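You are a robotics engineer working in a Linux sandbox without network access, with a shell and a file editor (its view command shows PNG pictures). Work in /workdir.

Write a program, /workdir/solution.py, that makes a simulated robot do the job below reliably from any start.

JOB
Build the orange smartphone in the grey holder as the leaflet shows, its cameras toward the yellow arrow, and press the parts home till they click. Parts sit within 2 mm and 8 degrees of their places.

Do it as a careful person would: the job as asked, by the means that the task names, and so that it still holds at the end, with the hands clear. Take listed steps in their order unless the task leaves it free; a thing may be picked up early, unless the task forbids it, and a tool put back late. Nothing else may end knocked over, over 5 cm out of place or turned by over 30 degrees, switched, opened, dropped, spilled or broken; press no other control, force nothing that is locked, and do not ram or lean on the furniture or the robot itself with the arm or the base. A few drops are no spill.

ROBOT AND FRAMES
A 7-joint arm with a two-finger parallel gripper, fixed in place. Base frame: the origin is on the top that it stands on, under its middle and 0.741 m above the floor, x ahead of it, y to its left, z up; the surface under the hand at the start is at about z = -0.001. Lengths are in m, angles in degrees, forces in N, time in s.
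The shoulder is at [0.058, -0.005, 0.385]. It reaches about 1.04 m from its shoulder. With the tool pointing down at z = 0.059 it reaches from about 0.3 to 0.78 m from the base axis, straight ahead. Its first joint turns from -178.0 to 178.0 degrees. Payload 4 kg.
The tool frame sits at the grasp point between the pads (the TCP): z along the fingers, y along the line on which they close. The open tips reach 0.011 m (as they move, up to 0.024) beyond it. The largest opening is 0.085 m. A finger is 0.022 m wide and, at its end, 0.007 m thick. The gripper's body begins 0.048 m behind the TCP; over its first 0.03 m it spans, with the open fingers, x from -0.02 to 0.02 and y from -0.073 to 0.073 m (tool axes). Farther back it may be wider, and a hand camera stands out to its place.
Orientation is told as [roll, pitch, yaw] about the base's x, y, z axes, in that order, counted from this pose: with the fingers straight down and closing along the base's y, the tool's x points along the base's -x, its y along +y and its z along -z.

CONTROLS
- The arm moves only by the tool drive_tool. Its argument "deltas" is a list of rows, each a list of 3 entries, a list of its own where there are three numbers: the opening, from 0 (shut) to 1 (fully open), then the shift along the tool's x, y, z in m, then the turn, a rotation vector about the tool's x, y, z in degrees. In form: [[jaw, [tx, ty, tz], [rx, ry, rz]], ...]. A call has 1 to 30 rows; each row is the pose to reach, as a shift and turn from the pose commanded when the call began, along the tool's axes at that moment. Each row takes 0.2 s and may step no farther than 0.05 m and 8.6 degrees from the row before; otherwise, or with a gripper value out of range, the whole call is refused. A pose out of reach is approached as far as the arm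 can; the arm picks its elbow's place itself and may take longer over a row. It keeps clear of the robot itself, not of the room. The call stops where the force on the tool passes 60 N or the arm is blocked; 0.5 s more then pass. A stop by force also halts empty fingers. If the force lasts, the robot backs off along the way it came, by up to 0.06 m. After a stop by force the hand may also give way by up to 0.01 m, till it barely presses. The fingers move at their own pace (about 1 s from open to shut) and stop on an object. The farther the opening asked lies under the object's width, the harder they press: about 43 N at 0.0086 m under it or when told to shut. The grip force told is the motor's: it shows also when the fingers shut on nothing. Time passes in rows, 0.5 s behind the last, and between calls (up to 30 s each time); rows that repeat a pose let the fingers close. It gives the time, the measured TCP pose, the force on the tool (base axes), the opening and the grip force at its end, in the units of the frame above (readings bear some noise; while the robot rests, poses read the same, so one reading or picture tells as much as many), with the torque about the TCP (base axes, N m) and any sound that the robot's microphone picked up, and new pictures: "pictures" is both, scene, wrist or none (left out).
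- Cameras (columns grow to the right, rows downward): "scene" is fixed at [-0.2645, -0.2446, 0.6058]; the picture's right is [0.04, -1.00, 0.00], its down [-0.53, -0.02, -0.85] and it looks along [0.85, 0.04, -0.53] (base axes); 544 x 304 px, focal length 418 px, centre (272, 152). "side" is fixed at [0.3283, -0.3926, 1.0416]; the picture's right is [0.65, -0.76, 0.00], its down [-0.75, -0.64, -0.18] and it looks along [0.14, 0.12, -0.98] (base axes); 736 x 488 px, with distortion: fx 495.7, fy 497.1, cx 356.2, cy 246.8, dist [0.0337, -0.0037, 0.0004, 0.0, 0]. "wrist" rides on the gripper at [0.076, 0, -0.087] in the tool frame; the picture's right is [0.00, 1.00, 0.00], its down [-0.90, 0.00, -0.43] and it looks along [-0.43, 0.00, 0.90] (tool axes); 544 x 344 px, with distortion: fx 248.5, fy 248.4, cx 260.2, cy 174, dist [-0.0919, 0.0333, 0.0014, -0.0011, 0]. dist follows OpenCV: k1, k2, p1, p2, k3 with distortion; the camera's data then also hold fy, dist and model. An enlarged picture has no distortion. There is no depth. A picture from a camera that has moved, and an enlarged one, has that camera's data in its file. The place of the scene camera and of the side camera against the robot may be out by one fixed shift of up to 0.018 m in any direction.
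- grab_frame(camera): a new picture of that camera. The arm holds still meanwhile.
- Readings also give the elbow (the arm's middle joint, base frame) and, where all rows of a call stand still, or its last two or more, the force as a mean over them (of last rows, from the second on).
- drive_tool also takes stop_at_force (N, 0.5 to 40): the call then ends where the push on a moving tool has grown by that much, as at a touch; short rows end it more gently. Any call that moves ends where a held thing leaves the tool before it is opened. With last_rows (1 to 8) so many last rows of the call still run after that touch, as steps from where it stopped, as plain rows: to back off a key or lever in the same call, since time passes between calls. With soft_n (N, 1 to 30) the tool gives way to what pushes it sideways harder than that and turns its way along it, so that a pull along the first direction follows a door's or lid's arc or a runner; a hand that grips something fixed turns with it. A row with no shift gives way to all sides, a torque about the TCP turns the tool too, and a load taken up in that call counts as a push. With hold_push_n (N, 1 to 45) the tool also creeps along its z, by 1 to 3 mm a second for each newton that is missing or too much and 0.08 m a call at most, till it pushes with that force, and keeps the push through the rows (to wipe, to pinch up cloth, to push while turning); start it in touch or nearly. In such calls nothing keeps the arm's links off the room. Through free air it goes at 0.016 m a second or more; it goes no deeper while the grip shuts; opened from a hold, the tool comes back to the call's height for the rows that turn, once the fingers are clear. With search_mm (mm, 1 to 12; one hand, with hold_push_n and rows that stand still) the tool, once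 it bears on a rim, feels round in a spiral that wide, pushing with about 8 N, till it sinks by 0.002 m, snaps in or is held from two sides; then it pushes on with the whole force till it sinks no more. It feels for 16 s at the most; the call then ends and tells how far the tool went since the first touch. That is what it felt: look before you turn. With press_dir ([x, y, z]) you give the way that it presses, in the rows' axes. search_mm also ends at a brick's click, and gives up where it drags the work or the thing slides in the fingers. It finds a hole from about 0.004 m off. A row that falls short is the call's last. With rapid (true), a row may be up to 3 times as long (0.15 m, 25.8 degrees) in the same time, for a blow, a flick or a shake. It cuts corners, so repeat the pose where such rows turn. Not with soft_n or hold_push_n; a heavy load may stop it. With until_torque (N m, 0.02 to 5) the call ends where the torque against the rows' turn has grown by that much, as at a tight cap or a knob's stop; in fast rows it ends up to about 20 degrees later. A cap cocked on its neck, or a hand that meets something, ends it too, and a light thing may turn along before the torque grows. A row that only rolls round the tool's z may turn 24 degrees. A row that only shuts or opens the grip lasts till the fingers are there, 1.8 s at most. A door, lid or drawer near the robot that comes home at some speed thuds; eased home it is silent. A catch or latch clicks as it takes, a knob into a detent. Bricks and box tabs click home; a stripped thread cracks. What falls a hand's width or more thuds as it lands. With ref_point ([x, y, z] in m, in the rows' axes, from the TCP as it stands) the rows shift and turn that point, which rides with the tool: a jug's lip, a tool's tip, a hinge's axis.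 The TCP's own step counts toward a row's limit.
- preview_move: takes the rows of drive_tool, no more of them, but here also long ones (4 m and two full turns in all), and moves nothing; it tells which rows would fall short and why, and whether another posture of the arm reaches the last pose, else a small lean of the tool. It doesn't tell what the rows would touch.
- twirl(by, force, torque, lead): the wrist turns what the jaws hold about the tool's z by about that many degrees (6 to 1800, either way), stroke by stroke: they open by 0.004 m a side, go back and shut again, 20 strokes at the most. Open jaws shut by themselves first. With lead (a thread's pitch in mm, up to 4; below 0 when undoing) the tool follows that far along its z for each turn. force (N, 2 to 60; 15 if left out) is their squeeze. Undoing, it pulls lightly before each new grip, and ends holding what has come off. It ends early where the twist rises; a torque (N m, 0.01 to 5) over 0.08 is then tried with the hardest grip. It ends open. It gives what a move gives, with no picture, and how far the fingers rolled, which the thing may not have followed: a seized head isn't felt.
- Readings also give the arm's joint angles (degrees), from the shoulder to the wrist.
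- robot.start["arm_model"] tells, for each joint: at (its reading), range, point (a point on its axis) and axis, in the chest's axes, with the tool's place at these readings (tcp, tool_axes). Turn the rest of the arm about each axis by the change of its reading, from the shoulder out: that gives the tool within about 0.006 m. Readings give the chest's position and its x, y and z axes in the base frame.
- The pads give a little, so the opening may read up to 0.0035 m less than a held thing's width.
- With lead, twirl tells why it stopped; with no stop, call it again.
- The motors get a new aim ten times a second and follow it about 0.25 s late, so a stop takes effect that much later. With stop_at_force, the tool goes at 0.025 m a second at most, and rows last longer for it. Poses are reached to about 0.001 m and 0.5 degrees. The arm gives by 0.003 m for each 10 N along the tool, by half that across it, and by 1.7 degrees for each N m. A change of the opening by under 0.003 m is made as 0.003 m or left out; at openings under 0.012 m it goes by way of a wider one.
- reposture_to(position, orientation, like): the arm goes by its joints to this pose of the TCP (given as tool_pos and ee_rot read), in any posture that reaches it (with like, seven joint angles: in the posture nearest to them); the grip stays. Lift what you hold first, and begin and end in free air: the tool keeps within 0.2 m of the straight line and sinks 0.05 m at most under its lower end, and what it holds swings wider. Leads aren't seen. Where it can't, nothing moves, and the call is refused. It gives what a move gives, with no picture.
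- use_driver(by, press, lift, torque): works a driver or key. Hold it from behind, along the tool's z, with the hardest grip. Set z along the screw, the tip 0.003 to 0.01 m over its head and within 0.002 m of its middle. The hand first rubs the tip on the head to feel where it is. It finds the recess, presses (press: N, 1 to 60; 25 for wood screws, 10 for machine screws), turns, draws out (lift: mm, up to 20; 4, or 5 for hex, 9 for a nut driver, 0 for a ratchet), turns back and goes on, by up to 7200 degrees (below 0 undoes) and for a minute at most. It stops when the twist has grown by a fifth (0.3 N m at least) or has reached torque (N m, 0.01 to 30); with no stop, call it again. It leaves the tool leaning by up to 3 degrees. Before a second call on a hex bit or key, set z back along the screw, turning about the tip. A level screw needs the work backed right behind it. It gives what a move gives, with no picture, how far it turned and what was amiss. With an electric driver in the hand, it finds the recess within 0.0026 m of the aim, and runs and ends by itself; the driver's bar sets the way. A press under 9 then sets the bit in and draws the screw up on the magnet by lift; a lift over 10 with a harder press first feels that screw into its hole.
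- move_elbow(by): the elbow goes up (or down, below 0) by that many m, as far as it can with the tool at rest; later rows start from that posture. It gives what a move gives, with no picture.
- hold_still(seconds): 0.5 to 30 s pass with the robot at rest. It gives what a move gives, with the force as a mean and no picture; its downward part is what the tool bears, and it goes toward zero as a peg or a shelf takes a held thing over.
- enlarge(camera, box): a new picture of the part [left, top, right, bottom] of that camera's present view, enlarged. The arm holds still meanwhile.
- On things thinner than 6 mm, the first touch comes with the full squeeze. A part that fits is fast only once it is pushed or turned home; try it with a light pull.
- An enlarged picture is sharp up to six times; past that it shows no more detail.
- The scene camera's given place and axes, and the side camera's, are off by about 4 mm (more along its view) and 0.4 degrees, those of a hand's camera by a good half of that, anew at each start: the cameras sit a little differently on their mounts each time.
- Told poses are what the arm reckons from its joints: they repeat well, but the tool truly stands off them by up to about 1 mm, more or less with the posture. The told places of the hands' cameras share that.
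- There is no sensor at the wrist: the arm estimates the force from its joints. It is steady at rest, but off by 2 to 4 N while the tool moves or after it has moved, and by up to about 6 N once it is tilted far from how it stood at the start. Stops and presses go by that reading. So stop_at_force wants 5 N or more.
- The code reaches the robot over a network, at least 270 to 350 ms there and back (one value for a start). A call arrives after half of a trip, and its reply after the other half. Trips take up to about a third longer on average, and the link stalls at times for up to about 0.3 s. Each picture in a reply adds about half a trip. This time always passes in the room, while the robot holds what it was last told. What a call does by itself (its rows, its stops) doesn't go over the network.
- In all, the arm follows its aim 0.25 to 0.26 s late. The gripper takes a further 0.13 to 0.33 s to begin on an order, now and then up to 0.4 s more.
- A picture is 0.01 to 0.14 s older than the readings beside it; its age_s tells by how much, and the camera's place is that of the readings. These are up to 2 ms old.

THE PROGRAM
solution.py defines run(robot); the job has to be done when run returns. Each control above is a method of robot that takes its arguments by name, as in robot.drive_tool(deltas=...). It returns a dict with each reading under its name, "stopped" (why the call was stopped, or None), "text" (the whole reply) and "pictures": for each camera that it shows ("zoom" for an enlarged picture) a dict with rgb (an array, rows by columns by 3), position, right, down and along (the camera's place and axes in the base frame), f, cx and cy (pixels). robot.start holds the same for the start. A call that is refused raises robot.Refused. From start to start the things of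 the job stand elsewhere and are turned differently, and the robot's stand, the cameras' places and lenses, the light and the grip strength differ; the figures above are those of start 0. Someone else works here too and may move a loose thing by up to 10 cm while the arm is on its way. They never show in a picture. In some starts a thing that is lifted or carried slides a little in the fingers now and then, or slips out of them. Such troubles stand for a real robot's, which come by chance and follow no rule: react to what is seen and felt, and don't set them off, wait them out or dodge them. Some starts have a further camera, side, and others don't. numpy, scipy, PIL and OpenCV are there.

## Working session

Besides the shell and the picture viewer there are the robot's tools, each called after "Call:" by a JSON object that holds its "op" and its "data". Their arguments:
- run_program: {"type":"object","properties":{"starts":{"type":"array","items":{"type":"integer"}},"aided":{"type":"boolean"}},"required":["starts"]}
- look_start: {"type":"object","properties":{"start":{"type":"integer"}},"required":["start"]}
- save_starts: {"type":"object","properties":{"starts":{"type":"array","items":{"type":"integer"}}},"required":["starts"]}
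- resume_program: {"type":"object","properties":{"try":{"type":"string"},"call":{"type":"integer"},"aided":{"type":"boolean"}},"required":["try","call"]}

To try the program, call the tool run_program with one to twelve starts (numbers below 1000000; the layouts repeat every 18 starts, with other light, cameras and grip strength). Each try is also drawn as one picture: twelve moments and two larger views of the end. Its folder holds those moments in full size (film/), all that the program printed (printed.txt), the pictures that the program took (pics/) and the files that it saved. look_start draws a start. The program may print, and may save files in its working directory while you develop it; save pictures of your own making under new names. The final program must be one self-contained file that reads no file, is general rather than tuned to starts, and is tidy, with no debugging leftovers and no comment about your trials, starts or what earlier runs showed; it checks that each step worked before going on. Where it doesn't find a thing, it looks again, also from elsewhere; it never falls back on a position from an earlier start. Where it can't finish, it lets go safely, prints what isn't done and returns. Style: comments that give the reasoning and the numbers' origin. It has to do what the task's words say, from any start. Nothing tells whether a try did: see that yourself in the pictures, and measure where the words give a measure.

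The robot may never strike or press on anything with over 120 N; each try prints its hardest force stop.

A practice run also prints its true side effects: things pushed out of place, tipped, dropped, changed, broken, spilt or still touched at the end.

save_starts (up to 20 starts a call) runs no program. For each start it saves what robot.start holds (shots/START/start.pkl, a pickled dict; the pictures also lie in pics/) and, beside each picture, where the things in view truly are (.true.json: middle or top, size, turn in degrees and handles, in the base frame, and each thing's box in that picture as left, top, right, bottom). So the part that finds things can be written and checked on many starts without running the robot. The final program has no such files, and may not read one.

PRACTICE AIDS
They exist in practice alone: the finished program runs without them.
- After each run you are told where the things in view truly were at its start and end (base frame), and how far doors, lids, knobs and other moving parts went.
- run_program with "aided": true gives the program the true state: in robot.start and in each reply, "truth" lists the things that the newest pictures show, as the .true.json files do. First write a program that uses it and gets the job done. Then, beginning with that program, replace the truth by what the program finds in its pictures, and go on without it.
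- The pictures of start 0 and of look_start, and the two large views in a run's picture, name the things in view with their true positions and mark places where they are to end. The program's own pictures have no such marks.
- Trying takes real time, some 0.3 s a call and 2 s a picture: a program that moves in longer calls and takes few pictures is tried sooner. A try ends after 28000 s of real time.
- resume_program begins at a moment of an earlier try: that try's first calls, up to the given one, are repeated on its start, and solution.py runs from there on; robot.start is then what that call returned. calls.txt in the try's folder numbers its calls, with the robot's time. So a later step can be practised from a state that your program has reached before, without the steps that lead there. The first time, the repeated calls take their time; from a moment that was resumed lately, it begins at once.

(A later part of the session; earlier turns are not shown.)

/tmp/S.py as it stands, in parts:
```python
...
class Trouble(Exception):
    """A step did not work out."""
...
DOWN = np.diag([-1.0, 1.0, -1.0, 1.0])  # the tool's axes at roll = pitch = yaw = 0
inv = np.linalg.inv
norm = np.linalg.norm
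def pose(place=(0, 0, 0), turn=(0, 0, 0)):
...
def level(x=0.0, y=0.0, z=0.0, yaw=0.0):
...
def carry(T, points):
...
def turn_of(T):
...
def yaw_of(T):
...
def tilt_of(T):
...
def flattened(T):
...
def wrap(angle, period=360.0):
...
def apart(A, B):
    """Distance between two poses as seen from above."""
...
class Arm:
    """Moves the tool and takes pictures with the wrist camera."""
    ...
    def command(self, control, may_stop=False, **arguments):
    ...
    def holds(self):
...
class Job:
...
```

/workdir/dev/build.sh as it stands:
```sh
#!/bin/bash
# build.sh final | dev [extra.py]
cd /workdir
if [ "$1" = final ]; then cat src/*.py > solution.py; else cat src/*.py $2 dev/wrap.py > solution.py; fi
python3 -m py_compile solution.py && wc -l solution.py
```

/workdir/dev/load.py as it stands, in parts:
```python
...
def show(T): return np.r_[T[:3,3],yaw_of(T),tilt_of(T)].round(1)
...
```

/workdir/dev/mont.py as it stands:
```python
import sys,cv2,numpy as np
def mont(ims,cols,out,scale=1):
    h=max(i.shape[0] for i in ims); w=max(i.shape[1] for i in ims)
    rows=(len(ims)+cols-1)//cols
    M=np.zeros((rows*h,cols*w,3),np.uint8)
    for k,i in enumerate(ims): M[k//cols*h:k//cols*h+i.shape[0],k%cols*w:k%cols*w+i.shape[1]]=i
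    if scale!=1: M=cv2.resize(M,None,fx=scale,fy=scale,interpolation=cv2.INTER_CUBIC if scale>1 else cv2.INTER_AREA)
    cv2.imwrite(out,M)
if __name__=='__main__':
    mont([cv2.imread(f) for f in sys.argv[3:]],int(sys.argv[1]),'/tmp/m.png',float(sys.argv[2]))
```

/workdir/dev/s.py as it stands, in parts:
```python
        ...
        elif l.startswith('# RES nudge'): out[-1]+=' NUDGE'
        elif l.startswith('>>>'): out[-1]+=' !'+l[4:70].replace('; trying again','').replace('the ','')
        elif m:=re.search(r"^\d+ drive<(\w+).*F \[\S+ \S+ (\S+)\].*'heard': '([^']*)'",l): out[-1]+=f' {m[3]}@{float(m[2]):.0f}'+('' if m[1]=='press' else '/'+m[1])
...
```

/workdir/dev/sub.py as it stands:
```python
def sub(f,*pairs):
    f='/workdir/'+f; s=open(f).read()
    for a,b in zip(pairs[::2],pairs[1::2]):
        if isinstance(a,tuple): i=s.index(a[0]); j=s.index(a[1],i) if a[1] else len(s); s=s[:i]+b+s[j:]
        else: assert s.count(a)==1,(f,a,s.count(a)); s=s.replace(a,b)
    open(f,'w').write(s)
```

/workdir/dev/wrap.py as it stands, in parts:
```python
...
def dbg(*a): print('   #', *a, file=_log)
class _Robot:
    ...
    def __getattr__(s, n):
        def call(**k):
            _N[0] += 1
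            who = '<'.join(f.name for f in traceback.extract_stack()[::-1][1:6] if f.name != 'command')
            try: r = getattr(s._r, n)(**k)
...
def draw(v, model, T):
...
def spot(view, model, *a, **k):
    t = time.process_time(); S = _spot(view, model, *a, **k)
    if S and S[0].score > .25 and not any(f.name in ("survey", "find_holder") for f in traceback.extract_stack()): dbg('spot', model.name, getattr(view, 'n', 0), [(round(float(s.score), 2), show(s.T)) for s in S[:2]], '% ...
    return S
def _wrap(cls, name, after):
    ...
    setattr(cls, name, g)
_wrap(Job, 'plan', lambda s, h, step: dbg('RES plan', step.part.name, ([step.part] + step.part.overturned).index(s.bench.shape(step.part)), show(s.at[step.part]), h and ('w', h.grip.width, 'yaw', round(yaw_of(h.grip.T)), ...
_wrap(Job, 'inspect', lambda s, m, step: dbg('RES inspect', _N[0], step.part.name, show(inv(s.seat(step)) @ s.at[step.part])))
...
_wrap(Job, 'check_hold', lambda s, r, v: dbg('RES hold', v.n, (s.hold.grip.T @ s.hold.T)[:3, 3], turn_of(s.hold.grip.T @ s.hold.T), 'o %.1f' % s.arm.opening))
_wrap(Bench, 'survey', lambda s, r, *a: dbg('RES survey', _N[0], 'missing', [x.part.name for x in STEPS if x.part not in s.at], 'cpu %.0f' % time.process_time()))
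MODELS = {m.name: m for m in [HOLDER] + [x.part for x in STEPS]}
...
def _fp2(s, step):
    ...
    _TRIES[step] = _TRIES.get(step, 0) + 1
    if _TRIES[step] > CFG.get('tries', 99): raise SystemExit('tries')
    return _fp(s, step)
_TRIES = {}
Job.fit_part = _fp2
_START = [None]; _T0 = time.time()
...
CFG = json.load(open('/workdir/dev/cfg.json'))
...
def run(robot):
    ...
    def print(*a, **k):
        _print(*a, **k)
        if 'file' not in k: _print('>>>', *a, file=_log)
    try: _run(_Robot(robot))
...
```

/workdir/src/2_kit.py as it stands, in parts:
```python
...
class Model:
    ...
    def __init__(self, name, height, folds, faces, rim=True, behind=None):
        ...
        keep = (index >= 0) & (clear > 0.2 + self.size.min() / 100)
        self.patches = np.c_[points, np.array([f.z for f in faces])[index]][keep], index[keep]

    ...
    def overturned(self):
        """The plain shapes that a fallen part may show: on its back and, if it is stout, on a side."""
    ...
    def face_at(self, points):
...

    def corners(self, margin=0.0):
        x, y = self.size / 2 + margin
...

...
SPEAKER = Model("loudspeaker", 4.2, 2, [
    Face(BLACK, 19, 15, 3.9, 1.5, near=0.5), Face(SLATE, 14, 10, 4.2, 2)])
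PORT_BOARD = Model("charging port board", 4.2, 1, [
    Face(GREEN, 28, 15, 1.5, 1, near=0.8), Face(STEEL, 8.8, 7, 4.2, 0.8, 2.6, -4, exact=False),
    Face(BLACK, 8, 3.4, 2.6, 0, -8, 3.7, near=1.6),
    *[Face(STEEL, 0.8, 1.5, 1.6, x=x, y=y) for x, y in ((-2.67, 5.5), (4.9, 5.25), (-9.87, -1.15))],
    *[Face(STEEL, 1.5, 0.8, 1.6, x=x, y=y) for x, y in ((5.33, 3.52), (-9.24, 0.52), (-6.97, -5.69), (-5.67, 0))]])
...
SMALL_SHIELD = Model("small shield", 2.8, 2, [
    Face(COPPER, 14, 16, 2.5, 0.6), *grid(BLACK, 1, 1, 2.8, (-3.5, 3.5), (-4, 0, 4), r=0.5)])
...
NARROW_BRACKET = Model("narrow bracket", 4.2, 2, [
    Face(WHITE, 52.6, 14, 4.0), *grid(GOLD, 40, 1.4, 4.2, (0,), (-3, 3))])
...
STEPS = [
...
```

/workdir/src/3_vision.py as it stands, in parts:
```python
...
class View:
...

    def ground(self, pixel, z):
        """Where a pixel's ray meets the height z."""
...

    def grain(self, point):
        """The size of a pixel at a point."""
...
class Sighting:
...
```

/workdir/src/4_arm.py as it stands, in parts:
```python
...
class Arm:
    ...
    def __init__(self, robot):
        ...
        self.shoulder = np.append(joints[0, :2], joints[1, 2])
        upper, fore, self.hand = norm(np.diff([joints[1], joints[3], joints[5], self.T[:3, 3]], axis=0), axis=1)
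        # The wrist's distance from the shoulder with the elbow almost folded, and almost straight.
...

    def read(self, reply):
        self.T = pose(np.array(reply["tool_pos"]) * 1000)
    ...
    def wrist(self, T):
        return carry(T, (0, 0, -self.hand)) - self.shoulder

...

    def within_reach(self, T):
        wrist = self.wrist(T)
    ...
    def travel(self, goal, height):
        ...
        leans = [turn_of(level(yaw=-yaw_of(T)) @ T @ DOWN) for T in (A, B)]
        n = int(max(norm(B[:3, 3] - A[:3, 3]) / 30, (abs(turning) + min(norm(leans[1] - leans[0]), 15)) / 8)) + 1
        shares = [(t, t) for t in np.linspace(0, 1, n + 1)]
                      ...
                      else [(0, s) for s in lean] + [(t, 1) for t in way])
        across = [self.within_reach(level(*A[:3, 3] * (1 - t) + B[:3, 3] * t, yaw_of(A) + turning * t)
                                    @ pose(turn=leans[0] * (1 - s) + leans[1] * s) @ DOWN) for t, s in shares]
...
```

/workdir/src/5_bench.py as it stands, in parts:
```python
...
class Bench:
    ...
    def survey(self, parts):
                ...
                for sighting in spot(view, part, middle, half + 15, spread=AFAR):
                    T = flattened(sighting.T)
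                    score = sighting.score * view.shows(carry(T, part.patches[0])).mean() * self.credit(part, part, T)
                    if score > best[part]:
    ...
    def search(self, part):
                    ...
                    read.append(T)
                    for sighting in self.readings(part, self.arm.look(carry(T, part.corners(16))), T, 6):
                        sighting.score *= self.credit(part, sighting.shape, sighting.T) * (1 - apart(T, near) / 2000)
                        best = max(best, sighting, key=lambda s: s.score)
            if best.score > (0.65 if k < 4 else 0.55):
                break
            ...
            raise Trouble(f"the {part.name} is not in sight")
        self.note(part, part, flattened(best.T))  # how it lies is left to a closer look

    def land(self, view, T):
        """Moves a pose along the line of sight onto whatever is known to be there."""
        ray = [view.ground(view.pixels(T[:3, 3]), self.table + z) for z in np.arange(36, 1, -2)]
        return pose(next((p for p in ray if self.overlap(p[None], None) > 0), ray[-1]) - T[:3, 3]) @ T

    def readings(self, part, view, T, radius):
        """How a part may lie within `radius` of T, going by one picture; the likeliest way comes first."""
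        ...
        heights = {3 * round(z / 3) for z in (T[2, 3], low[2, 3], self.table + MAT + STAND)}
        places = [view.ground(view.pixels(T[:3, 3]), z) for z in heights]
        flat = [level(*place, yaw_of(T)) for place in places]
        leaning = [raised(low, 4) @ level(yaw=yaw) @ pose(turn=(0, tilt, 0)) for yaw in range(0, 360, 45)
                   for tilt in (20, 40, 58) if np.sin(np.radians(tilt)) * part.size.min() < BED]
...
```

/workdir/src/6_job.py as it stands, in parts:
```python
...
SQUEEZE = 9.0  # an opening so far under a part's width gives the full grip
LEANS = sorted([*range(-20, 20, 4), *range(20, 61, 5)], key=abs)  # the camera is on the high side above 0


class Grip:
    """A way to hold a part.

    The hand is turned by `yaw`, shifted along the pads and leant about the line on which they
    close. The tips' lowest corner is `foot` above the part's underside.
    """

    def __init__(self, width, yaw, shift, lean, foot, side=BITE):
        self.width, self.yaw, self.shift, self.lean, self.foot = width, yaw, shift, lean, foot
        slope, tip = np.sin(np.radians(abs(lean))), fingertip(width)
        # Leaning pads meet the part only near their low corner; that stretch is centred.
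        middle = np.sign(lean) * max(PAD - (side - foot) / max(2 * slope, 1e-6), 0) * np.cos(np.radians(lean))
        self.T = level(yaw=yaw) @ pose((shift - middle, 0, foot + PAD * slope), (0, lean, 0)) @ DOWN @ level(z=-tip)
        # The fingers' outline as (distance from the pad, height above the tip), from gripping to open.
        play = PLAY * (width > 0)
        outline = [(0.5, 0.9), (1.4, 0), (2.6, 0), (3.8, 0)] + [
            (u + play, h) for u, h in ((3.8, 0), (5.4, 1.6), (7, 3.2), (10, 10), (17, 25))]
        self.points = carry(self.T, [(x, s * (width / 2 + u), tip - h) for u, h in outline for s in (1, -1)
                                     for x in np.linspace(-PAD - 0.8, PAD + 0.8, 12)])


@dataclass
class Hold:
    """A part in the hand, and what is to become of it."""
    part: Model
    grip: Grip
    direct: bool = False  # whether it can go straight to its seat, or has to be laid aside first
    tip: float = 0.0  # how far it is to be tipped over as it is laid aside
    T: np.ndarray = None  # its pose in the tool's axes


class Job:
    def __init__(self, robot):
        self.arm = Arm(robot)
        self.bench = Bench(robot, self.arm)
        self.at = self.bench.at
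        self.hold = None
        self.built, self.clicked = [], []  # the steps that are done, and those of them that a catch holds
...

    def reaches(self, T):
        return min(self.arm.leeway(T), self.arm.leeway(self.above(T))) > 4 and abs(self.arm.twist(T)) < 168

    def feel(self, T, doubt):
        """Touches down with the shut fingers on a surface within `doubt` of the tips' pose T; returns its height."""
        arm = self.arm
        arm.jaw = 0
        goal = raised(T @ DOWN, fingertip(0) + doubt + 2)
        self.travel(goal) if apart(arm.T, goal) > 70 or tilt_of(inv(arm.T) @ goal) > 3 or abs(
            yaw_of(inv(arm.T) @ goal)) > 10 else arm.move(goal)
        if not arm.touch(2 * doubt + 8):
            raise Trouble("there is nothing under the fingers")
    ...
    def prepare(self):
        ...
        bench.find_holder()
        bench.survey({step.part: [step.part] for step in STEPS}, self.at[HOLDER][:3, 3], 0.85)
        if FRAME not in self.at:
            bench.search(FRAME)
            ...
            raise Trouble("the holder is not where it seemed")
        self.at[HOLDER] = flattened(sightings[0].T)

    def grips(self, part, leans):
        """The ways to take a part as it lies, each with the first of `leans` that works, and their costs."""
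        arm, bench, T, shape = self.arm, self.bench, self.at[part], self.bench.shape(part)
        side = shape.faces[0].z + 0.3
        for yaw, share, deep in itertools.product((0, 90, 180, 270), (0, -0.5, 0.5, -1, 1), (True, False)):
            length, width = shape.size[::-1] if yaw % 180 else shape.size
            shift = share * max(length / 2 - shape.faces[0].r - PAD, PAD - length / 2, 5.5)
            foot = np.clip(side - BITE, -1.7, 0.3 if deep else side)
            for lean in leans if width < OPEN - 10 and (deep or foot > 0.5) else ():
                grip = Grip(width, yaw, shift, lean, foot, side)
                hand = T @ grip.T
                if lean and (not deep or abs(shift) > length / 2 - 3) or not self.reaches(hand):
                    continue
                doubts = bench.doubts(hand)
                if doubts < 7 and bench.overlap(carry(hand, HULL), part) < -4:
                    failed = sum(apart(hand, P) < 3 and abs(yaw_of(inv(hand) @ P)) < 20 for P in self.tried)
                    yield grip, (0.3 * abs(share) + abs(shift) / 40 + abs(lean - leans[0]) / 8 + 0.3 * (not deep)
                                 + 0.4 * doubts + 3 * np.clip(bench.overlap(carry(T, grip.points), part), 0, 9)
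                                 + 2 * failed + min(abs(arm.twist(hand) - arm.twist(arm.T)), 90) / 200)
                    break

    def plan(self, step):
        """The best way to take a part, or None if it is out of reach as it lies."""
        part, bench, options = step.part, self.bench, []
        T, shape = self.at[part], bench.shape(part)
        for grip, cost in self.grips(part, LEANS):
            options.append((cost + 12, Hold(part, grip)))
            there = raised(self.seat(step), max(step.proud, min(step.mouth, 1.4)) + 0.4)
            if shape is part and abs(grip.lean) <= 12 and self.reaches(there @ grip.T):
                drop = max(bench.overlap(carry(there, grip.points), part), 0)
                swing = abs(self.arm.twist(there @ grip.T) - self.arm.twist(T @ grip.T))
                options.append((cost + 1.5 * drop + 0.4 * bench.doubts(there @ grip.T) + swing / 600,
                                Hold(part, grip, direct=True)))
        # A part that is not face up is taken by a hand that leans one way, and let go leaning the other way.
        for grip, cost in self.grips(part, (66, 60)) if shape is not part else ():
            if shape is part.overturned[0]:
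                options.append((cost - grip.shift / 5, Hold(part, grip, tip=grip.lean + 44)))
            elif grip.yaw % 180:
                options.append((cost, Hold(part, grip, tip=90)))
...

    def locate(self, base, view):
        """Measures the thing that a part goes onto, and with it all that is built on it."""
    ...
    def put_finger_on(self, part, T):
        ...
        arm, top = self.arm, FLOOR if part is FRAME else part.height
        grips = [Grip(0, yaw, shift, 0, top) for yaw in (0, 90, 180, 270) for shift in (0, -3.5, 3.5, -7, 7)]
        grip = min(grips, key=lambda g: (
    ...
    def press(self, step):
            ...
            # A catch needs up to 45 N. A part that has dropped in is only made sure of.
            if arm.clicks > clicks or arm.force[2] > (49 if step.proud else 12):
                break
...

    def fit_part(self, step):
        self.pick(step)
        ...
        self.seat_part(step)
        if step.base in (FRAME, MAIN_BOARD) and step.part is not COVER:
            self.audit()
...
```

View /tmp/m.png

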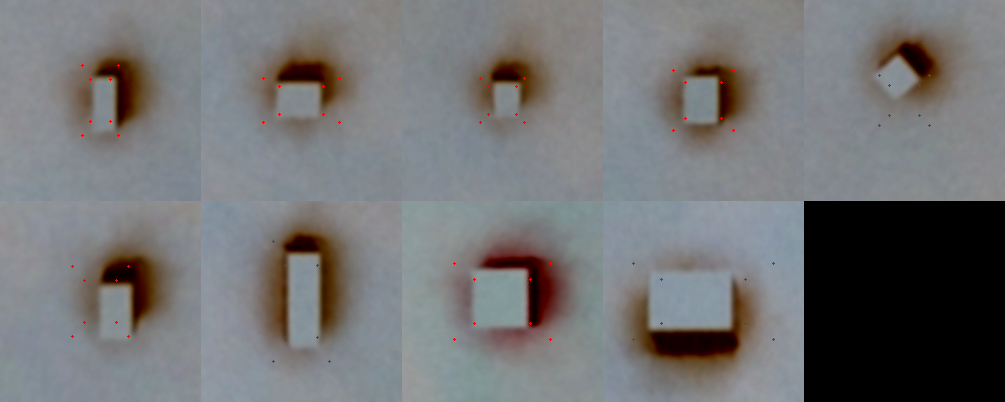

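```bash
cd /workdir && cat > /tmp/e.py <<'E'
exec(open('dev/sub.py').read())
sub('src/3_vision.py',
('    def ground(self, pixel, z):','    def grain'),'''    def slide(self, T, z):
        """Moves a pose along the line of sight to the height z."""
        ray = T[:3, 3] - self.T[:3, 3]
        return pose(ray * (z - T[2, 3]) / ray[2]) @ T

''')
sub('src/5_bench.py',
'''                    T = flattened(sighting.T)
                    score''','''                    T = view.slide(flattened(sighting.T), np.clip(sighting.T[2, 3], self.table, self.table + MAT + STAND))
                    score''',
('        ray = [view.ground','    def readings'),'''        ray = [view.slide(T, self.table + z) for z in range(36, 1, -2)]
        return next((P for P in ray if self.overlap(P[None, :3, 3], None) > 0), ray[-1])

''',
('        places = [view.ground','        leaning ='),'''        flat = [view.slide(flattened(T), z) for z in heights]
''',
'''                    for sighting in self.readings(part, self.arm.look(carry(T, part.corners(16))), T, 6):
                        sighting.score *= self.credit(part, sighting.shape, sighting.T) * (1 - apart(T, near) / 2000)
                        best = max(best, sighting, key=lambda s: s.score)
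''','''                    close = self.arm.look(carry(T, part.corners(16)))
                    for sighting in self.readings(part, close, T, 6 + part.size.max() / 8):
                        P = self.land(close, flattened(sighting.T))
                        score = sighting.score * self.credit(part, sighting.shape, P) * (1 - apart(P, near) / 2000)
                        if score > best.score:
                            best = Sighting(score, P, sighting.shape)
''',
'self.note(part, part, flattened(best.T))','self.note(part, part, best.T)')
sub('src/4_arm.py',
('        n = int(max(norm(B[:3, 3] - A[:3, 3]) / 30','        across = ['),
'''        change = leans[1] - leans[0]
        way = np.linspace(0, 1, int(max(apart(A, B) / 30, (abs(turning) + min(norm(change), 15)) / 8)) + 2)
        shares = [(t, t) for t in way]
        if norm(change) > 15:  # a leaning hand sweeps wide, so the way is made at the least lean
            least = np.clip(-leans[0] @ change / (change @ change), 0, 1)
            lean = np.linspace(0, 1, int(norm(change) / 6) + 2)
            shares = [(0, s) for s in lean[lean < least]] + [(t, least) for t in way] + [(1, s) for s in lean[lean > least]]
''',
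('        upper, fore, self.hand','    def read'),'''        self.links = norm(np.diff([joints[1], joints[3], joints[5], self.T[:3, 3]], axis=0), axis=1)
        upper, fore, _ = self.links
        # The wrist's distance from the shoulder with the elbow almost folded, and almost straight.
        bends = np.radians([start["arm_model"]["range"][3][1] - 1, 16])
        self.spans = np.sqrt(upper ** 2 + fore ** 2 + 2 * upper * fore * np.cos(bends))

''',
'(0, 0, -self.hand)','(0, 0, -self.links[2])',
'    def within_reach(self','''    def bend(self, T):
        """How far the wrist is bent in a pose, with the elbow up."""
        (upper, fore, _), wrist = self.links, self.wrist(T)
        span = norm(wrist)
        slope = np.arcsin(wrist[2] / span) - np.arccos(min((span ** 2 + fore ** 2 - upper ** 2) / (2 * span * fore), 1))
        return np.degrees(np.arccos(np.append(wrist[:2] / norm(wrist[:2]) * np.cos(slope), np.sin(slope)) @ T[:3, 2]))

    def within_reach(self''')
sub('src/6_job.py',
('LEANS = sorted','class Job:'),'''LEANS = sorted([*range(-20, 20, 4), *range(20, 61, 5)], key=abs)  # the camera is on the high side above 0
OVER = (70, -46)  # the utmost leans at which the hand's body, and its camera, still clear the table


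class Grip:
    """A way to hold a part.

    The pads close along the y axis of `origin`, a pose in the part's axes. The hand is shifted along
    the pads and leant about that axis. The tips' lowest corner is `foot` above the origin.
    """

    def __init__(self, width, origin, shift, lean, foot, side=BITE):
        self.width, self.origin, self.shift, self.lean, self.side = width, origin, shift, lean, side
        slope, tip = np.sin(np.radians(abs(lean))), fingertip(width)
        # Leaning pads meet the part only near their low corner; that stretch is centred.
        middle = np.sign(lean) * max(PAD - (side - foot) / max(2 * slope, 1e-6), 0) * np.cos(np.radians(lean))
        self.T = origin @ pose((shift - middle, 0, foot + PAD * slope), (0, lean, 0)) @ DOWN @ level(z=-tip)
        # The fingers' outline as (distance from the pad, height above the tip), from gripping to open.
        play = PLAY * (width > 0)
        outline = [(0.5, 0.9), (1.4, 0), (2.6, 0), (3.8, 0)] + [
            (u + play, h) for u, h in ((3.8, 0), (5.4, 1.6), (7, 3.2), (10, 10), (17, 25))]
        self.points = carry(self.T, [(x, s * (width / 2 + u), tip - h) for u, h in outline for s in (1, -1)
                                     for x in np.linspace(-PAD - 0.8, PAD + 0.8, 12)])

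    def bite(self, edge):
        """How deep between the pads some 3 mm of an edge lie; its points are 1 mm apart."""
        x, _, z = carry(inv(self.T), edge).T
        return np.sort((fingertip(self.width) - z) * (abs(x) < PAD))[-4]


def handles(shape, face, T):
    """The four ways to grip a face of a shape that lies at T, each for a hand that stands as upright as it can.

    Yields the grip's origin, the width, the length, the height, and points along the top edge.
    """
    for yaw in (0, 90, 180, 270):
        length, width = (face.h, face.w) if yaw % 180 else (face.w, face.h)
        middle, top = level(face.x, face.y, 0, yaw), min(face.z + 0.3, shape.height)
        righted = pose(turn=(0, np.degrees(np.arctan2(*(T @ middle)[2, [0, 2]])), 0))
        x, _, z = carry(inv(righted), [(u * length / 2, 0, v) for u in (-1, 1) for v in (0, top)]).T
        straight = max(length / 2 - face.r, 1.5)
        edge = carry(middle, [(u, 0, top) for u in np.linspace(-straight, straight, int(2 * straight) + 1)])
        yield middle @ righted @ pose((x.mean(), 0, z.min())), width, length, np.ptp(z), edge


@dataclass
class Hold:
    """A part in the hand, and what is to become of it."""
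    part: Model
    grip: Grip
    release: float  # the hand's lean if the part is laid aside
    direct: bool = False  # whether it can go straight to its seat
    T: np.ndarray = None  # its pose in the tool's axes


''',
('    def reaches(self, T):','        if not arm.touch(2 * doubt'),'''    def reaches(self, T):
        """Whether the arm gets to a pose and above it, short of the wrist's stops at 175 and 117 degrees."""
        arm, above = self.arm, self.above(T)
        return min(arm.leeway(T), arm.leeway(above)) > 4 and abs(arm.twist(T)) < 168 and arm.bend(above) < 105

    def feel(self, T, doubt):
        """Touches down with the shut fingers on a surface within `doubt` of the tips' pose T; returns its height."""
        arm = self.arm
        arm.jaw = 0
        self.travel(raised(T @ DOWN, fingertip(0) + doubt + 2))
''',
'''        bench.survey({step.part: [step.part] for step in STEPS}, self.at[HOLDER][:3, 3], 0.85)
''','''        bench.survey([FRAME])
''',
('''        self.at[HOLDER] = flattened(sightings[0].T)
''','    def locate(self'),'''        self.at[HOLDER] = flattened(sightings[0].T)
        bench.survey([step.part for step in STEPS[1:]])

    def grips(self, part, leans):
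        """The ways to take a part as it lies, each with the first of `leans` that works, and their costs."""
        arm, bench, T, shape = self.arm, self.bench, self.at[part], self.bench.shape(part)
        ground = carry(T, shape.corners())[:, 2].min()
        on_stand = ground > bench.table + MAT + 2.5 and bench.vacant(T[:3, 3], 0, *(set(self.at) - {HOLDER}))
        # Off its stand the port board is too thin for the tips, and is taken by its socket.
        face = shape.faces[shape is PORT_BOARD and not on_stand and tilt_of(T) < 8]
        for origin, width, length, side, edge in handles(shape, face, T):
            within = max(length / 2 - face.r - PAD, PAD - length / 2, 5.5)
            shifts = {s * shift for shift in (0, within / 2, within, length / 2 - face.r + PAD - 4.5) for s in (1, -1)}
            for shift, foot in itertools.product(shifts, {np.clip(side - BITE, -1.7, limit) for limit in (0.3, side)}):
                for lean in leans if width < OPEN - 10 else ():
                    grip = Grip(width, origin, shift, lean, foot, side)
                    hand, points = T @ grip.T, carry(T, grip.points)
                    if lean and foot > 0.3 or not self.reaches(hand):
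                        continue
                    lift = max(bench.overlap(points, part), ground - STAND * on_stand - points[:, 2].min(),
                               (shape.height_at(grip.points) - grip.points[:, 2]).max(), 0)
                    bite, doubts = grip.bite(edge) - lift, bench.doubts(hand)
                    if bite > 1 and doubts < 7 and bench.overlap(carry(hand, HULL), part) - lift < -4:
                        failed = sum(apart(hand, P) < 3 and abs(yaw_of(inv(hand) @ P)) < 20 for P in self.tried)
                        yield grip, (0.3 * abs(shift) / within + 2 * (abs(shift) > within) + abs(shift) / 40
                                     + abs(lean - leans[0]) / 8 + tilt_of(T @ origin) / 6 + 0.3 * (foot > 0.3)
                                     + 3 * max(BITE - bite, 0) + lift / 10 + 0.4 * doubts + 2 * failed
                                     + min(abs(arm.twist(hand) - arm.twist(arm.T)), 90) / 200)
                        break

    def plan(self, step):
        """The best way to take a part, or None if it is out of reach as it lies."""
        arm, bench, part, options = self.arm, self.bench, step.part, []
        T, shape = self.at[part], bench.shape(part)
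        there = raised(self.seat(step), max(step.proud, min(step.mouth, 1.4)) + 0.4)
        for grip, cost in self.grips(part, LEANS):
            flat = np.degrees(np.arctan2(grip.T[2, 0], -grip.T[2, 2]))
            options.append((cost + 12, Hold(part, grip, np.clip(flat, -25, max(grip.lean, 25)))))
            if shape is part and tilt_of(T) < 0.5 and abs(grip.lean) <= 12 and self.reaches(there @ grip.T):
                drop = max(bench.overlap(carry(there, grip.points), part), 0)
                swing = abs(arm.twist(there @ grip.T) - arm.twist(T @ grip.T))
                options.append((cost + 1.5 * drop + 0.4 * bench.doubts(there @ grip.T) + swing / 600,
                                Hold(part, grip, grip.lean, direct=True)))
            # A part that stands on a side is tipped onto its back, from the pads' lower corner.
            way = -round(grip.origin[1, 0])
            if shape in part.overturned[1:] and way and abs(grip.lean) < 5:
                options.append((cost - way * grip.shift / 5 - way, Hold(part, grip, np.clip(55 * way, OVER[1], OVER[0]))))
        # A part on its face is taken by a hand that leans one way, and let go leaning the other way.
        for grip, cost in self.grips(part, OVER[:1]) if shape is part.overturned[0] else ():
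            if bench.roomy(T @ grip.T, part):
                options.append((cost + grip.shift / 5 + abs(arm.twist(T @ grip.T)) / 60, Hold(part, grip, OVER[1])))
        return min(options, key=lambda option: option[0])[1] if options else None

    def swing(self, part):
        """Draws the near end of a far part round, so that a leaning hand can take it by its sides."""
        arm, T = self.arm, flattened(self.at[part])
        if part.size[0] > part.size[1]:
            T = T @ level(yaw=90)
        width, length = sorted(part.size)
        across, along, _ = np.sign(carry(inv(T), arm.shoulder))
        start = level(*carry(T, (-across * (width / 2 + 18), along * 0.38 * length, 0)))
        poses = (start @ Grip(0, level(yaw=arm.heading(start @ DOWN)), 0, lean, 16, 16).T for lean in LEANS)
        goal = next((P for P in poses if self.reaches(raised(P, -16))), None)
        if goal is None:
            self.bench.mirages.append((part, T))
        else:
            arm.jaw = 0
            self.travel(goal)
            arm.touch(26)
            arm.rise(4.5)  # the first 2.5 mm only unload the joints
            arm.drive(line(arm.T, pose(T[:3, 0] * across * (16 + 0.3 * length)) @ arm.T, 4), stop_at_force=12)
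            arm.move(self.above(arm.T))
        self.bench.lose(part, T)

    def approach(self, step):
        """Goes above a part until a look from there confirms the way to take it; returns that way and the view."""
        arm, bench, part, view = self.arm, self.bench, step.part, None
        for _ in range(10):
            if part not in self.at:
                bench.search(part)
            hold = self.plan(step)
            if hold is None and arm.leeway(arm.upright(*self.at[part][:3, 3])) < 30:
                self.swing(part)
                continue
            goal = self.above(self.at[part] @ hold.grip.T if hold else arm.upright(*self.at[part][:3, 3]))
            if hold and view and arm.is_at(goal, 16):
                return hold, view
            arm.jaw = min(hold.grip.width + 30, OPEN) if hold else OPEN  # out of the camera's way
            self.travel(goal)
            view = bench.examine(part)
        raise Trouble(f"there is no way to take the {part.name}")

    def pick(self, step):
        arm, bench, part = self.arm, self.bench, step.part
        hold, view = self.approach(step)
        T, shape, grip = self.at[part], bench.shape(part), hold.grip
        points = carry(T, grip.points)
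        ground = points[:, 2].min() + bench.overlap(points, part)
        start = raised(T @ grip.T, max(ground - points[:, 2].min(), 0) + 4)
        arm.jaw = grip.width + 2 * PLAY
        arm.follow(line(arm.T, raised(start, grip.side + 4)) + [raised(start, grip.side + 2), raised(start, grip.side - 1), start])
        # The camera is vague about heights, so the open fingers feel for the ground, unless a loose part is there.
        if bench.vacant(points, 0, part, HOLDER, *(done.part for done in self.built)).all() and arm.touch(STAND + 14):
            tips = carry(arm.T, [(x, y * (arm.opening / 2 + 2.6), fingertip(arm.opening))
                                 for x in (-PAD, PAD) for y in (-1, 1)])[:, 2]
            ground = min(tips.mean(), tips.min() + 0.2)
        stand = ground + STAND - 3.0 * (part is NARROW_BRACKET)  # its legs hang over its stand
        height = min(ground - max(shape.height_at(grip.points).max(), 0), stand,
                     T[2, 3] + bench.overlap(carry(T, shape.corners(0.5)[::2]), part), key=lambda z: abs(z - T[2, 3]))
        if tilt_of(T) < 0.5 and abs(height - T[2, 3]) < (2.5 if shape is part else 6):
            T = self.at[part] = flattened(fit(shape, [view], view.slide(T, height), FLAT)[0])
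            if height == stand:
                half = np.append(part.size * (0.3, 0.4) + 0.4, 0)  # a stand is 0.6 by 0.8 of its part
                bench.stands.setdefault(part, (raised(T, ground + STAND - height), -half, half))
        else:
            hold.direct = False  # how it would sit in the hand is too uncertain: it is laid flat first
        lift = ground - carry(T, grip.points)[:, 2].min() + 0.1
        arm.settle(raised(T @ grip.T, max(lift, 0)), carry(inv(grip.T), shape.corners()), (0.45, 0.45, 0.25))
        hold.T, self.hold = inv(arm.T) @ T, hold
        arm.grip(grip.width + 1.5)
        arm.grip(grip.width - SQUEEZE)
        if abs(arm.opening - grip.width + 0.3) > 1.4:
            self.tried.append(arm.T)
            raise Trouble(f"the fingers missed the {part.name}")
        del self.at[part]
        arm.drive([raised(arm.T, 2), raised(arm.T, 5)] + line(raised(arm.T, 5), self.above(arm.T), 10))

    def check_hold(self, view):
        """Measures how the part sits in the hand. The pads centre it, but it may slide along them."""
        arm, hold = self.arm, self.hold
        planned = inv(hold.grip.T)
        guess = arm.T @ planned @ flattened(hold.grip.T @ hold.T)
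        for sighting in spot(view, hold.part, guess, 5, 3, (2, 2, 0.01, 0.5, 0.5, 2)):
            T = inv(arm.T) @ sighting.T
            if sighting.score > 0.45 and abs(T[1, 3] - planned[1, 3]) < 1 and arm.opening > hold.grip.width - 2:
                hold.T = T
                return
        raise Trouble(f"the {hold.part.name} does not sit in the fingers")

    def let_go(self):
        arm, hold = self.arm, self.hold
        self.at[hold.part], self.hold = arm.T @ hold.T, None
        arm.grip(hold.grip.width + 2 * PLAY - 1)
        arm.rise(hold.grip.side + 9)

    def can_turn_over(self, T):
        """Whether a hand that leans all the way could take something from about T."""
        hands = (T @ Grip(0, np.eye(4), shift, OVER[0], 0).T for shift in (-10, 10))
        return all(self.reaches(hand) and self.bench.roomy(hand, None) for hand in hands)

    def lay_aside(self):
        """Lays the held part on bare table, where the hand can take it again as it likes."""
        arm, bench, hold, part = self.arm, self.bench, self.hold, self.hold.part
        hand = pose(turn=(0, hold.release, 0)) @ DOWN
        corners = carry(hand @ hold.T, bench.shape(part).corners())
        lowest = min(corners[:, 2].min(), carry(hand @ inv(hold.grip.T), hold.grip.points)[:, 2].min())
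        hand = level(*-corners.mean(0)[:2], -lowest) @ hand
        half = np.ptp(corners, axis=0) / 2 + (12 if part.size.max() > 80 else 22)
        footprint = lattice(np.eye(4), 7, 1 / 7).reshape(-1, 3) * half
        still_overturned = bench.shape(part) is part.overturned[0] and hold.release != OVER[1]

        def fits(place):
            return (self.reaches(place @ hand) and bench.bare(carry(place, footprint)).all()
                    and (-26 < hold.release < 46 or bench.roomy(place @ hand, None))
                    and (not still_overturned or self.can_turn_over(place)))

        points = carry(self.at[HOLDER], [(x, y, 0) for x in range(-300, 401, 15) for y in range(-300, 141, 15)])
        places = [arm.upright(*point, twist) @ DOWN for point in points[bench.bare(points)]
                  if arm.leeway(raised(arm.upright(*point), 25)) > 25 for twist in range(-125, 126, 25)]
        places.sort(key=lambda place: apart(place, arm.T) + 2 * abs(arm.twist(place @ DOWN) - arm.twist(arm.T)))
        places = list(itertools.islice(filter(fits, places), 40))
        if not places:
            raise Trouble(f"there is no room to lay the {part.name} down")
        place = min(places, key=lambda place: bench.doubts(place @ hand))
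        self.travel(raised(place @ hand, 6))
        arm.touch(16)
        self.let_go()
        if abs(hold.release - hold.grip.lean) > 40 or tilt_of(self.at[part]) > 5:
            bench.note(part, part, place)  # it has toppled, and how is left to the next look

'''),
'''        grips = [Grip(0, yaw, shift, 0, top) for yaw''','''        grips = [Grip(0, level(yaw=yaw), shift, 0, top) for yaw''',
'(49 if step.proud else 12)','(53 if step.proud else 12)',
('    def fit_part(self, step):','        if step.base in (FRAME, MAIN'),'''    def lies_at_seat(self, step):
        miss = inv(self.seat(step)) @ self.at[step.part]
        return norm(miss[:2, 3]) < 9 and abs(yaw_of(miss)) < 25

    def fit_part(self, step):
        lost = step.part not in self.at
        if lost:
            self.bench.search(step.part)
        if not (lost and self.lies_at_seat(step)):
            self.pick(step)
            if not self.hold.direct:
                self.lay_aside()
                return
            self.place(step)
        self.seat_part(step)
''')
sub('src/2_kit.py',
'    def corners(self','''    def height_at(self, points):
        return np.array([face.z for face in self.faces] + [-np.inf])[self.face_at(points)]

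    def corners(self''',
'np.c_[points, np.array([f.z for f in faces])[index]][keep]','np.c_[points, self.height_at(points)][keep]')
sub('dev/wrap.py',
"""'foot %.1f' % h.grip.foot, 'turn', 0 if h.direct else (f'tip{h.tip}' if h.tip else None),""","""'foot 0', 'turn', 0 if h.direct else f'tip{h.release:.0f}',""",
"""'shift', h.grip.shift,""","""'shift', round(float(h.grip.shift), 1),""",
"_wrap(Bench, 'survey',","""_wrap(Bench, 'search', lambda s, r, p: dbg('RES search', _N[0], show(s.at[p]), 'cpu %.0f' % time.process_time()))
_wrap(Bench, 'examine', lambda s, r, p: dbg('RES examine', r.n, ([p] + p.overturned).index(s.shape(p)), show(s.at[p])))
_wrap(Bench, 'readings', lambda s, r, p, v, *a: (dbg('readings', v.n, [(round(float(x.score), 2), ([p] + p.overturned).index(x.shape), show(x.T)) for x in r[:2]]), r and draw(v, r[0].shape, r[0].T)))
_wrap(Job, 'swing', lambda s, r, p: dbg('RES swing'))
_wrap(Bench, 'survey',""",
'("survey", "find_holder")','("survey", "find_holder", "search", "readings", "audit")')
sub('dev/s.py',"        elif l.startswith('>>>')","""        elif l.startswith('# RES swing'): out[-1]+=' SWING'
        elif l.startswith('# RES drop'): out[-1]+=' DROP'
        elif m:=re.match(r'# RES search (\\d+)',l): out[-1]+=f' S@{m[1]}'
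        elif m:=re.match(r'# RES examine (\\d+) (\\d) \\[(.*)\\]',l): v=eval(m[3]); out[-1]+=(f' {("back","side","side")[int(m[2])-1]}@{m[1]}' if m[2]!='0' else f' tilt{v[4]:.0f}@{m[1]}' if v[4]>.5 else '')
        elif l.startswith('>>>')""")
E
python3 /tmp/e.py; dev/build.sh dev; python3 - <<'E'
import sys; sys.path.insert(0,'/workdir/dev')
from load import *
# sign checks
g=Grip(10,np.eye(4),0,30,0.3,4); print(np.degrees(np.arctan2(g.T[2,0],-g.T[2,2])), g.T[:3,0], 'low corner x', g.points[g.points[:,2].argmin()])
T=pose((0,0,5),(0,30,0))
for o,w,l,s,e in handles(SPEAKER,SPEAKER.faces[0],T): print(show(T@o),w,l,round(s,1),Grip(w,o,0,0,.3,s).bite(e))
for lean in (0,20,45,70):
  o,w,l,s,e=next(handles(SMALL_SHIELD,SMALL_SHIELD.faces[0],np.eye(4))); print(lean,[round(Grip(w,o,sh,lean,.3,s).bite(e),1) for sh in (-5.5,-2.75,0,2.75,5.5)])
E
```

```text
1525 solution.py  File "/tmp/e.py", line 326
    ''')
       ^
SyntaxError: unmatched ')'
Traceback (most recent call last):
  File "<stdin>", line 4, in <module>
  File "/tmp/S.py", line 999, in __init__
    self.T = level(yaw=yaw) @ pose((shift - middle, 0, foot + PAD * slope), (0, lean, 0)) @ DOWN @ level(z=-tip)
             ~~~~~^^^^^^^^^
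  File "/tmp/S.py", line 34, in level
    return pose((x, y, z), (0, 0, yaw))
  File "/tmp/S.py", line 28, in pose
    T[:3, :3] = cv2.Rodrigues(np.radians(np.asarray(turn, float)))[0]
                                         ~~~~~~~~~~^^^^^^^^^^^^^
ValueError: setting an array element with a sequence. The requested array has an inhomogeneous shape after 1 dimensions. The detected shape was (3,) + inhomogeneous part.
```

```bash
cd /workdir && python3 - <<'E'
s=open('/tmp/e.py').read()
s=s.replace("left to the next look\n\n'''),","left to the next look\n\n''',").replace("cost - way * grip.shift / 5 - way","cost + way * grip.shift / 5 - way").replace("cost + grip.shift / 5 + abs","cost - grip.shift / 5 + abs")
open('/tmp/e.py','w').write(s)
E
python3 /tmp/e.py; python3 - <<'E'
import sys; sys.path.insert(0,'/workdir/dev')
from load import *
g=Grip(10,np.eye(4),0,30,0.3,4); print(np.degrees(np.arctan2(g.T[2,0],-g.T[2,2])), g.T[:3,0], 'low corner x', g.points[g.points[:,2].argmin()])
T=pose((0,0,5),(0,30,0))
for o,w,l,s,e in handles(SPEAKER,SPEAKER.faces[0],T): print(show(T@o),w,l,round(s,1),Grip(w,o,0,0,.3,s).bite(e))
for lean in (0,20,45,70):
  o,w,l,s,e=next(handles(SMALL_SHIELD,SMALL_SHIELD.faces[0],np.eye(4))); print(lean,[round(float(Grip(w,o,sh,lean,.3,s).bite(e)),1) for sh in (-5.5,-2.75,0,2.75,5.5,13)])
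E
cat >> dev/wrap.py <<'E'
# forced drops for testing the recovery: cfg "drop" = chance per first carry
_rng = np.random.default_rng(); _DROP = [None, set()]
_drive = Arm.drive; _pick = Job.pick
def _pick2(s, step):
    _DROP[0] = None
    if step not in _DROP[1] and _rng.random() < CFG.get('drop', 0):
        _DROP[1].add(step); _DROP[0] = int(_rng.choice([_rng.integers(2, 8), _rng.integers(8, 24), _rng.integers(8, 24), _rng.integers(24, 45)]))
    _pick(s, step)
def _drive2(s, poses, rest=3, **o):
    if _DROP[0] is not None and s.holds() and s.opening > s.jaw + 5 and len(poses) > 1:
        if _DROP[0] < len(poses):
            k, _DROP[0] = _DROP[0], None; dbg('RES drop')
            steps = [inv(s.T) @ T for T in (poses + poses[-1:] * 3)[:k + 4]]
            s.command('drive_tool', True, deltas=[[(s.jaw if j <= k else min(s.opening + 8, OPEN)) / OPEN, (S[:3, 3] / 1000).tolist(), turn_of(S).tolist()] for j, S in enumerate(steps)])
            s.stopped = 'the held thing left the tool'; raise Trouble('forced')
        _DROP[0] -= len(poses)
    _drive(s, poses, rest, **o)
if CFG.get('drop'): Arm.drive = _drive2; Job.pick = _pick2
E
sed -i "s/if f.name != 'command')/if f.name not in ('command', '_drive2', '_pick2'))/; s/\[::-1\]\[1:6\]/[::-1][1:7]/" dev/wrap.py; dev/build.sh dev
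```

```text
29.999999999999996 [-0.87  0.    0.5 ] low corner x [ 3.9  6.4 -0.1]
[ 1.   0.   0.3 -0.   0. ] 15 19 13.1 10.587306695894641
[ 0.  0.  5. 90. 30.] 19 15 4.2 3.8999999999999986
[  1.   -0.    0.3 180.    0. ] 15 19 13.1 10.587306695894641
[  0.   0.   5. -90.  30.] 19 15 4.2 3.8999999999999986
0 [2.5, 2.5, 2.5, 2.5, 2.5, 2.5]
20 [1.2, 1.4, 1.5, 1.3, 0.4, -1.8]
45 [1.0, 0.6, 0.9, 1.2, -0.7, -6.0]
70 [3.6, 4.0, 3.4, 0.9, -1.7, -8.8]
1608 solution.py
```

```bash
cd /workdir && python3 - <<'E'
exec(open('dev/sub.py').read())
sub('dev/wrap.py',"""    if _TRIES[step] > CFG.get('tries', 99): raise SystemExit('tries')
""","""    if _TRIES[step] > CFG.get('tries', 99):
        if step.part is FRAME: raise SystemExit('tries')
        print('SKIP'); STEPS[:] = [x for x in STEPS if x is not step and x.base is not step.part]; return
""",
"""        _print(*a, **k)
        if 'file' not in k: _print('>>>', *a, file=_log)""","""        if 'file' in k or str(a[0]).startswith('calls'): _print(*a, **k)
        if 'file' not in k: _print('>>>', *a, file=_log)""")
E
echo '{"tries":7,"drop":0.6}' > dev/cfg.json; dev/build.sh dev
```

```text
1610 solution.py
```

Call:
{"op": "run_program", "data": {"starts": [4,16,10,12]}}

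```text
start 4: the program ran to its end; ended at 121 s after 57 calls; force stops 0; side effects: none; picture: runs/030_start4/film.png
truly, at the start (base frame, m): small phone frame middle [0.199, -0.34, 0.006], turned -63.0 degrees; phone earpiece middle [0.346, -0.231, 0.006], turned -63.0 degrees; headphone jack middle [0.305, -0.151, 0.006], turned -63.0 degrees; sim reader middle [0.215, -0.249, 0.006], turned -63.0 degrees; memory card reader middle [0.194, -0.208, 0.006], turned -63.0 degrees; vibration motor middle [0.166, -0.274, 0.006], turned -63.0 degrees; phone loudspeaker middle [0.303, -0.548, 0.006], turned -85.0 degrees; rear camera middle [0.367, -0.272, 0.007], turned -63.0 degrees; front camera middle [0.325, -0.19, 0.006], turned -63.0 degrees; small main board middle [0.305, -0.283, 0.006], turned -63.0 degrees; large shield middle [0.273, -0.221, 0.006], turned -63.0 degrees; small shield middle [0.251, -0.176, 0.006], turned -63.0 degrees; charging port board middle [0.104, -0.263, 0.006], turned -63.0 degrees; small phone battery middle [0.229, -0.561, 0.007], turned -85.0 degrees; wide board bracket middle [0.248, -0.462, 0.001], turned 64.0 degrees; narrow antenna bracket middle [0.454, -0.556, 0.003], turned -85.0 degrees
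truly, at the end (base frame, m): small phone frame middle [0.199, -0.34, 0.006], turned -63.0 degrees; phone earpiece middle [0.346, -0.231, 0.006], turned -63.0 degrees; headphone jack middle [0.305, -0.151, 0.006], turned -63.0 degrees; sim reader middle [0.215, -0.249, 0.006], turned -63.0 degrees; memory card reader middle [0.194, -0.208, 0.006], turned -63.0 degrees; vibration motor middle [0.166, -0.274, 0.006], turned -63.0 degrees; phone loudspeaker middle [0.303, -0.548, 0.006], turned -85.0 degrees; rear camera middle [0.367, -0.272, 0.007], turned -63.0 degrees; front camera middle [0.325, -0.19, 0.006], turned -63.0 degrees; small main board middle [0.305, -0.283, 0.006], turned -63.0 degrees; large shield middle [0.273, -0.221, 0.006], turned -63.0 degrees; small shield middle [0.251, -0.176, 0.006], turned -63.0 degrees; charging port board middle [0.104, -0.263, 0.006], turned -63.0 degrees; small phone battery middle [0.229, -0.561, 0.007], turned -85.0 degrees; wide board bracket middle [0.248, -0.462, 0.001], turned 64.0 degrees; narrow antenna bracket middle [0.454, -0.556, 0.003], turned -85.0 degrees
calls 57 real 124 cpu 36

start 16: the program ran to its end; ended at 127 s after 57 calls; force stops 0; side effects: none; picture: runs/030_start16/film.png
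truly, at the start (base frame, m): small phone frame middle [0.444, 0.192, 0.006], turned 10.0 degrees; phone earpiece middle [0.384, 0.365, 0.006], turned 10.0 degrees; headphone jack middle [0.296, 0.349, 0.006], turned 10.0 degrees; sim reader middle [0.362, 0.234, 0.006], turned 10.0 degrees; memory card reader middle [0.317, 0.226, 0.006], turned 10.0 degrees; vibration motor middle [0.371, 0.18, 0.006], turned 10.0 degrees; phone loudspeaker middle [0.696, 0.191, 0.006], turned -1.0 degrees; rear camera middle [0.43, 0.372, 0.007], turned 10.0 degrees; front camera middle [0.339, 0.357, 0.006], turned 10.0 degrees; small main board middle [0.422, 0.31, 0.006], turned 10.0 degrees; large shield middle [0.353, 0.298, 0.006], turned 10.0 degrees; small shield middle [0.304, 0.29, 0.006], turned 10.0 degrees; charging port board middle [0.342, 0.124, 0.006], turned 10.0 degrees; small phone battery middle [0.702, 0.116, 0.007], turned -1.0 degrees; wide board bracket middle [0.918, 0.349, -0.004], turned 29.0 degrees; narrow antenna bracket middle [0.721, 0.341, 0.003], turned -1.0 degrees
truly, at the end (base frame, m): small phone frame middle [0.444, 0.192, 0.006], turned 10.0 degrees; phone earpiece middle [0.384, 0.365, 0.006], turned 10.0 degrees; headphone jack middle [0.296, 0.349, 0.006], turned 10.0 degrees; sim reader middle [0.362, 0.234, 0.006], turned 10.0 degrees; memory card reader middle [0.317, 0.226, 0.006], turned 10.0 degrees; vibration motor middle [0.371, 0.18, 0.006], turned 10.0 degrees; phone loudspeaker middle [0.696, 0.191, 0.006], turned -1.0 degrees; rear camera middle [0.43, 0.372, 0.007], turned 10.0 degrees; front camera middle [0.339, 0.357, 0.006], turned 10.0 degrees; small main board middle [0.422, 0.31, 0.006], turned 10.0 degrees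; large shield middle [0.353, 0.298, 0.006], turned 10.0 degrees; small shield middle [0.304, 0.29, 0.006], turned 10.0 degrees; charging port board middle [0.342, 0.124, 0.006], turned 10.0 degrees; small phone battery middle [0.702, 0.116, 0.007], turned -1.0 degrees; wide board bracket middle [0.918, 0.349, -0.004], turned 29.0 degrees; narrow antenna bracket middle [0.721, 0.341, 0.003], turned -1.0 degrees
calls 57 real 131 cpu 40

start 10: the program ran to its end; ended at 129 s after 59 calls; force stops 0; side effects: none; picture: runs/030_start10/film.png
truly, at the start (base frame, m): small phone frame middle [0.422, 0.079, 0.011], turned -144.0 degrees; phone earpiece middle [0.552, -0.049, 0.011], turned -144.0 degrees; headphone jack middle [0.625, 0.004, 0.011], turned -144.0 degrees; sim reader middle [0.514, 0.078, 0.011], turned -144.0 degrees; memory card reader middle [0.551, 0.105, 0.011], turned -144.0 degrees; vibration motor middle [0.482, 0.123, 0.011], turned -144.0 degrees; phone loudspeaker middle [0.256, -0.144, 0.011], turned -138.0 degrees; rear camera middle [0.515, -0.076, 0.012], turned -144.0 degrees; front camera middle [0.59, -0.022, 0.011], turned -144.0 degrees; small main board middle [0.494, -0.017, 0.01], turned -144.0 degrees; large shield middle [0.551, 0.025, 0.011], turned -144.0 degrees; small shield middle [0.591, 0.054, 0.011], turned -144.0 degrees; charging port board middle [0.483, 0.186, 0.011], turned -144.0 degrees; small phone battery middle [0.201, -0.093, 0.011], turned -138.0 degrees; wide board bracket middle [0.334, -0.276, 0.009], turned -129.0 degrees; narrow antenna bracket middle [0.34, -0.27, 0.008], turned -138.0 degrees
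truly, at the end (base frame, m): small phone frame middle [0.422, 0.079, 0.011], turned -144.0 degrees; phone earpiece middle [0.552, -0.049, 0.011], turned -144.0 degrees; headphone jack middle [0.625, 0.004, 0.011], turned -144.0 degrees; sim reader middle [0.514, 0.078, 0.011], turned -144.0 degrees; memory card reader middle [0.551, 0.105, 0.011], turned -144.0 degrees; vibration motor middle [0.482, 0.123, 0.011], turned -144.0 degrees; phone loudspeaker middle [0.256, -0.144, 0.011], turned -138.0 degrees; rear camera middle [0.515, -0.076, 0.012], turned -144.0 degrees; front camera middle [0.59, -0.022, 0.011], turned -144.0 degrees; small main board middle [0.494, -0.017, 0.01], turned -144.0 degrees; large shield middle [0.551, 0.025, 0.011], turned -144.0 degrees; small shield middle [0.591, 0.054, 0.011], turned -144.0 degrees; charging port board middle [0.483, 0.186, 0.011], turned -144.0 degrees; small phone battery middle [0.201, -0.093, 0.011], turned -138.0 degrees; wide board bracket middle [0.334, -0.276, 0.009], turned -129.0 degrees; narrow antenna bracket middle [0.34, -0.27, 0.008], turned -138.0 degrees
calls 59 real 127 cpu 36

start 12: the program ran to its end; ended at 138 s after 59 calls; force stops 0; side effects: none; picture: runs/030_start12/film.png
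truly, at the start (base frame, m): small phone frame middle [0.293, 0.1, 0.003], turned -136.0 degrees; phone earpiece middle [0.44, -0.008, 0.003], turned -136.0 degrees; headphone jack middle [0.505, 0.055, 0.003], turned -136.0 degrees; sim reader middle [0.384, 0.112, 0.003], turned -136.0 degrees; memory card reader middle [0.417, 0.145, 0.003], turned -136.0 degrees; phone loudspeaker middle [0.213, -0.181, 0.003], turned -136.0 degrees; rear camera middle [0.408, -0.04, 0.004], turned -136.0 degrees; front camera middle [0.473, 0.024, 0.003], turned -136.0 degrees; small main board middle [0.378, 0.016, 0.002], turned -136.0 degrees; large shield middle [0.428, 0.065, 0.003], turned -136.0 degrees; small shield middle [0.464, 0.1, 0.003], turned -136.0 degrees; charging port board middle [0.338, 0.214, 0.003], turned -136.0 degrees; small phone battery middle [0.156, -0.132, 0.003], turned -136.0 degrees; wide board bracket middle [0.156, -0.385, -0.002], turned 175.0 degrees; narrow antenna bracket middle [0.302, -0.303, 0.0], turned -136.0 degrees; orange phone cover middle [0.133, -0.375, -0.006], turned -152.0 degrees
truly, at the end (base frame, m): small phone frame middle [0.293, 0.1, 0.003], turned -136.0 degrees; phone earpiece middle [0.44, -0.008, 0.003], turned -136.0 degrees; headphone jack middle [0.505, 0.055, 0.003], turned -136.0 degrees; sim reader middle [0.384, 0.112, 0.003], turned -136.0 degrees; memory card reader middle [0.417, 0.145, 0.003], turned -136.0 degrees; vibration motor middle [0.346, 0.152, 0.003], turned -136.0 degrees; phone loudspeaker middle [0.213, -0.181, 0.003], turned -136.0 degrees; rear camera middle [0.408, -0.04, 0.004], turned -136.0 degrees; small main board middle [0.378, 0.016, 0.002], turned -136.0 degrees;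 large shield middle [0.428, 0.065, 0.003], turned -136.0 degrees; small shield middle [0.464, 0.1, 0.003], turned -136.0 degrees; charging port board middle [0.338, 0.214, 0.003], turned -136.0 degrees; small phone battery middle [0.156, -0.132, 0.003], turned -136.0 degrees; wide board bracket middle [0.156, -0.385, -0.002], turned 175.0 degrees; narrow antenna bracket middle [0.302, -0.303, 0.0], turned -136.0 degrees; orange phone cover middle [0.133, -0.375, -0.006], turned -152.0 degrees
calls 59 real 142 cpu 46
```

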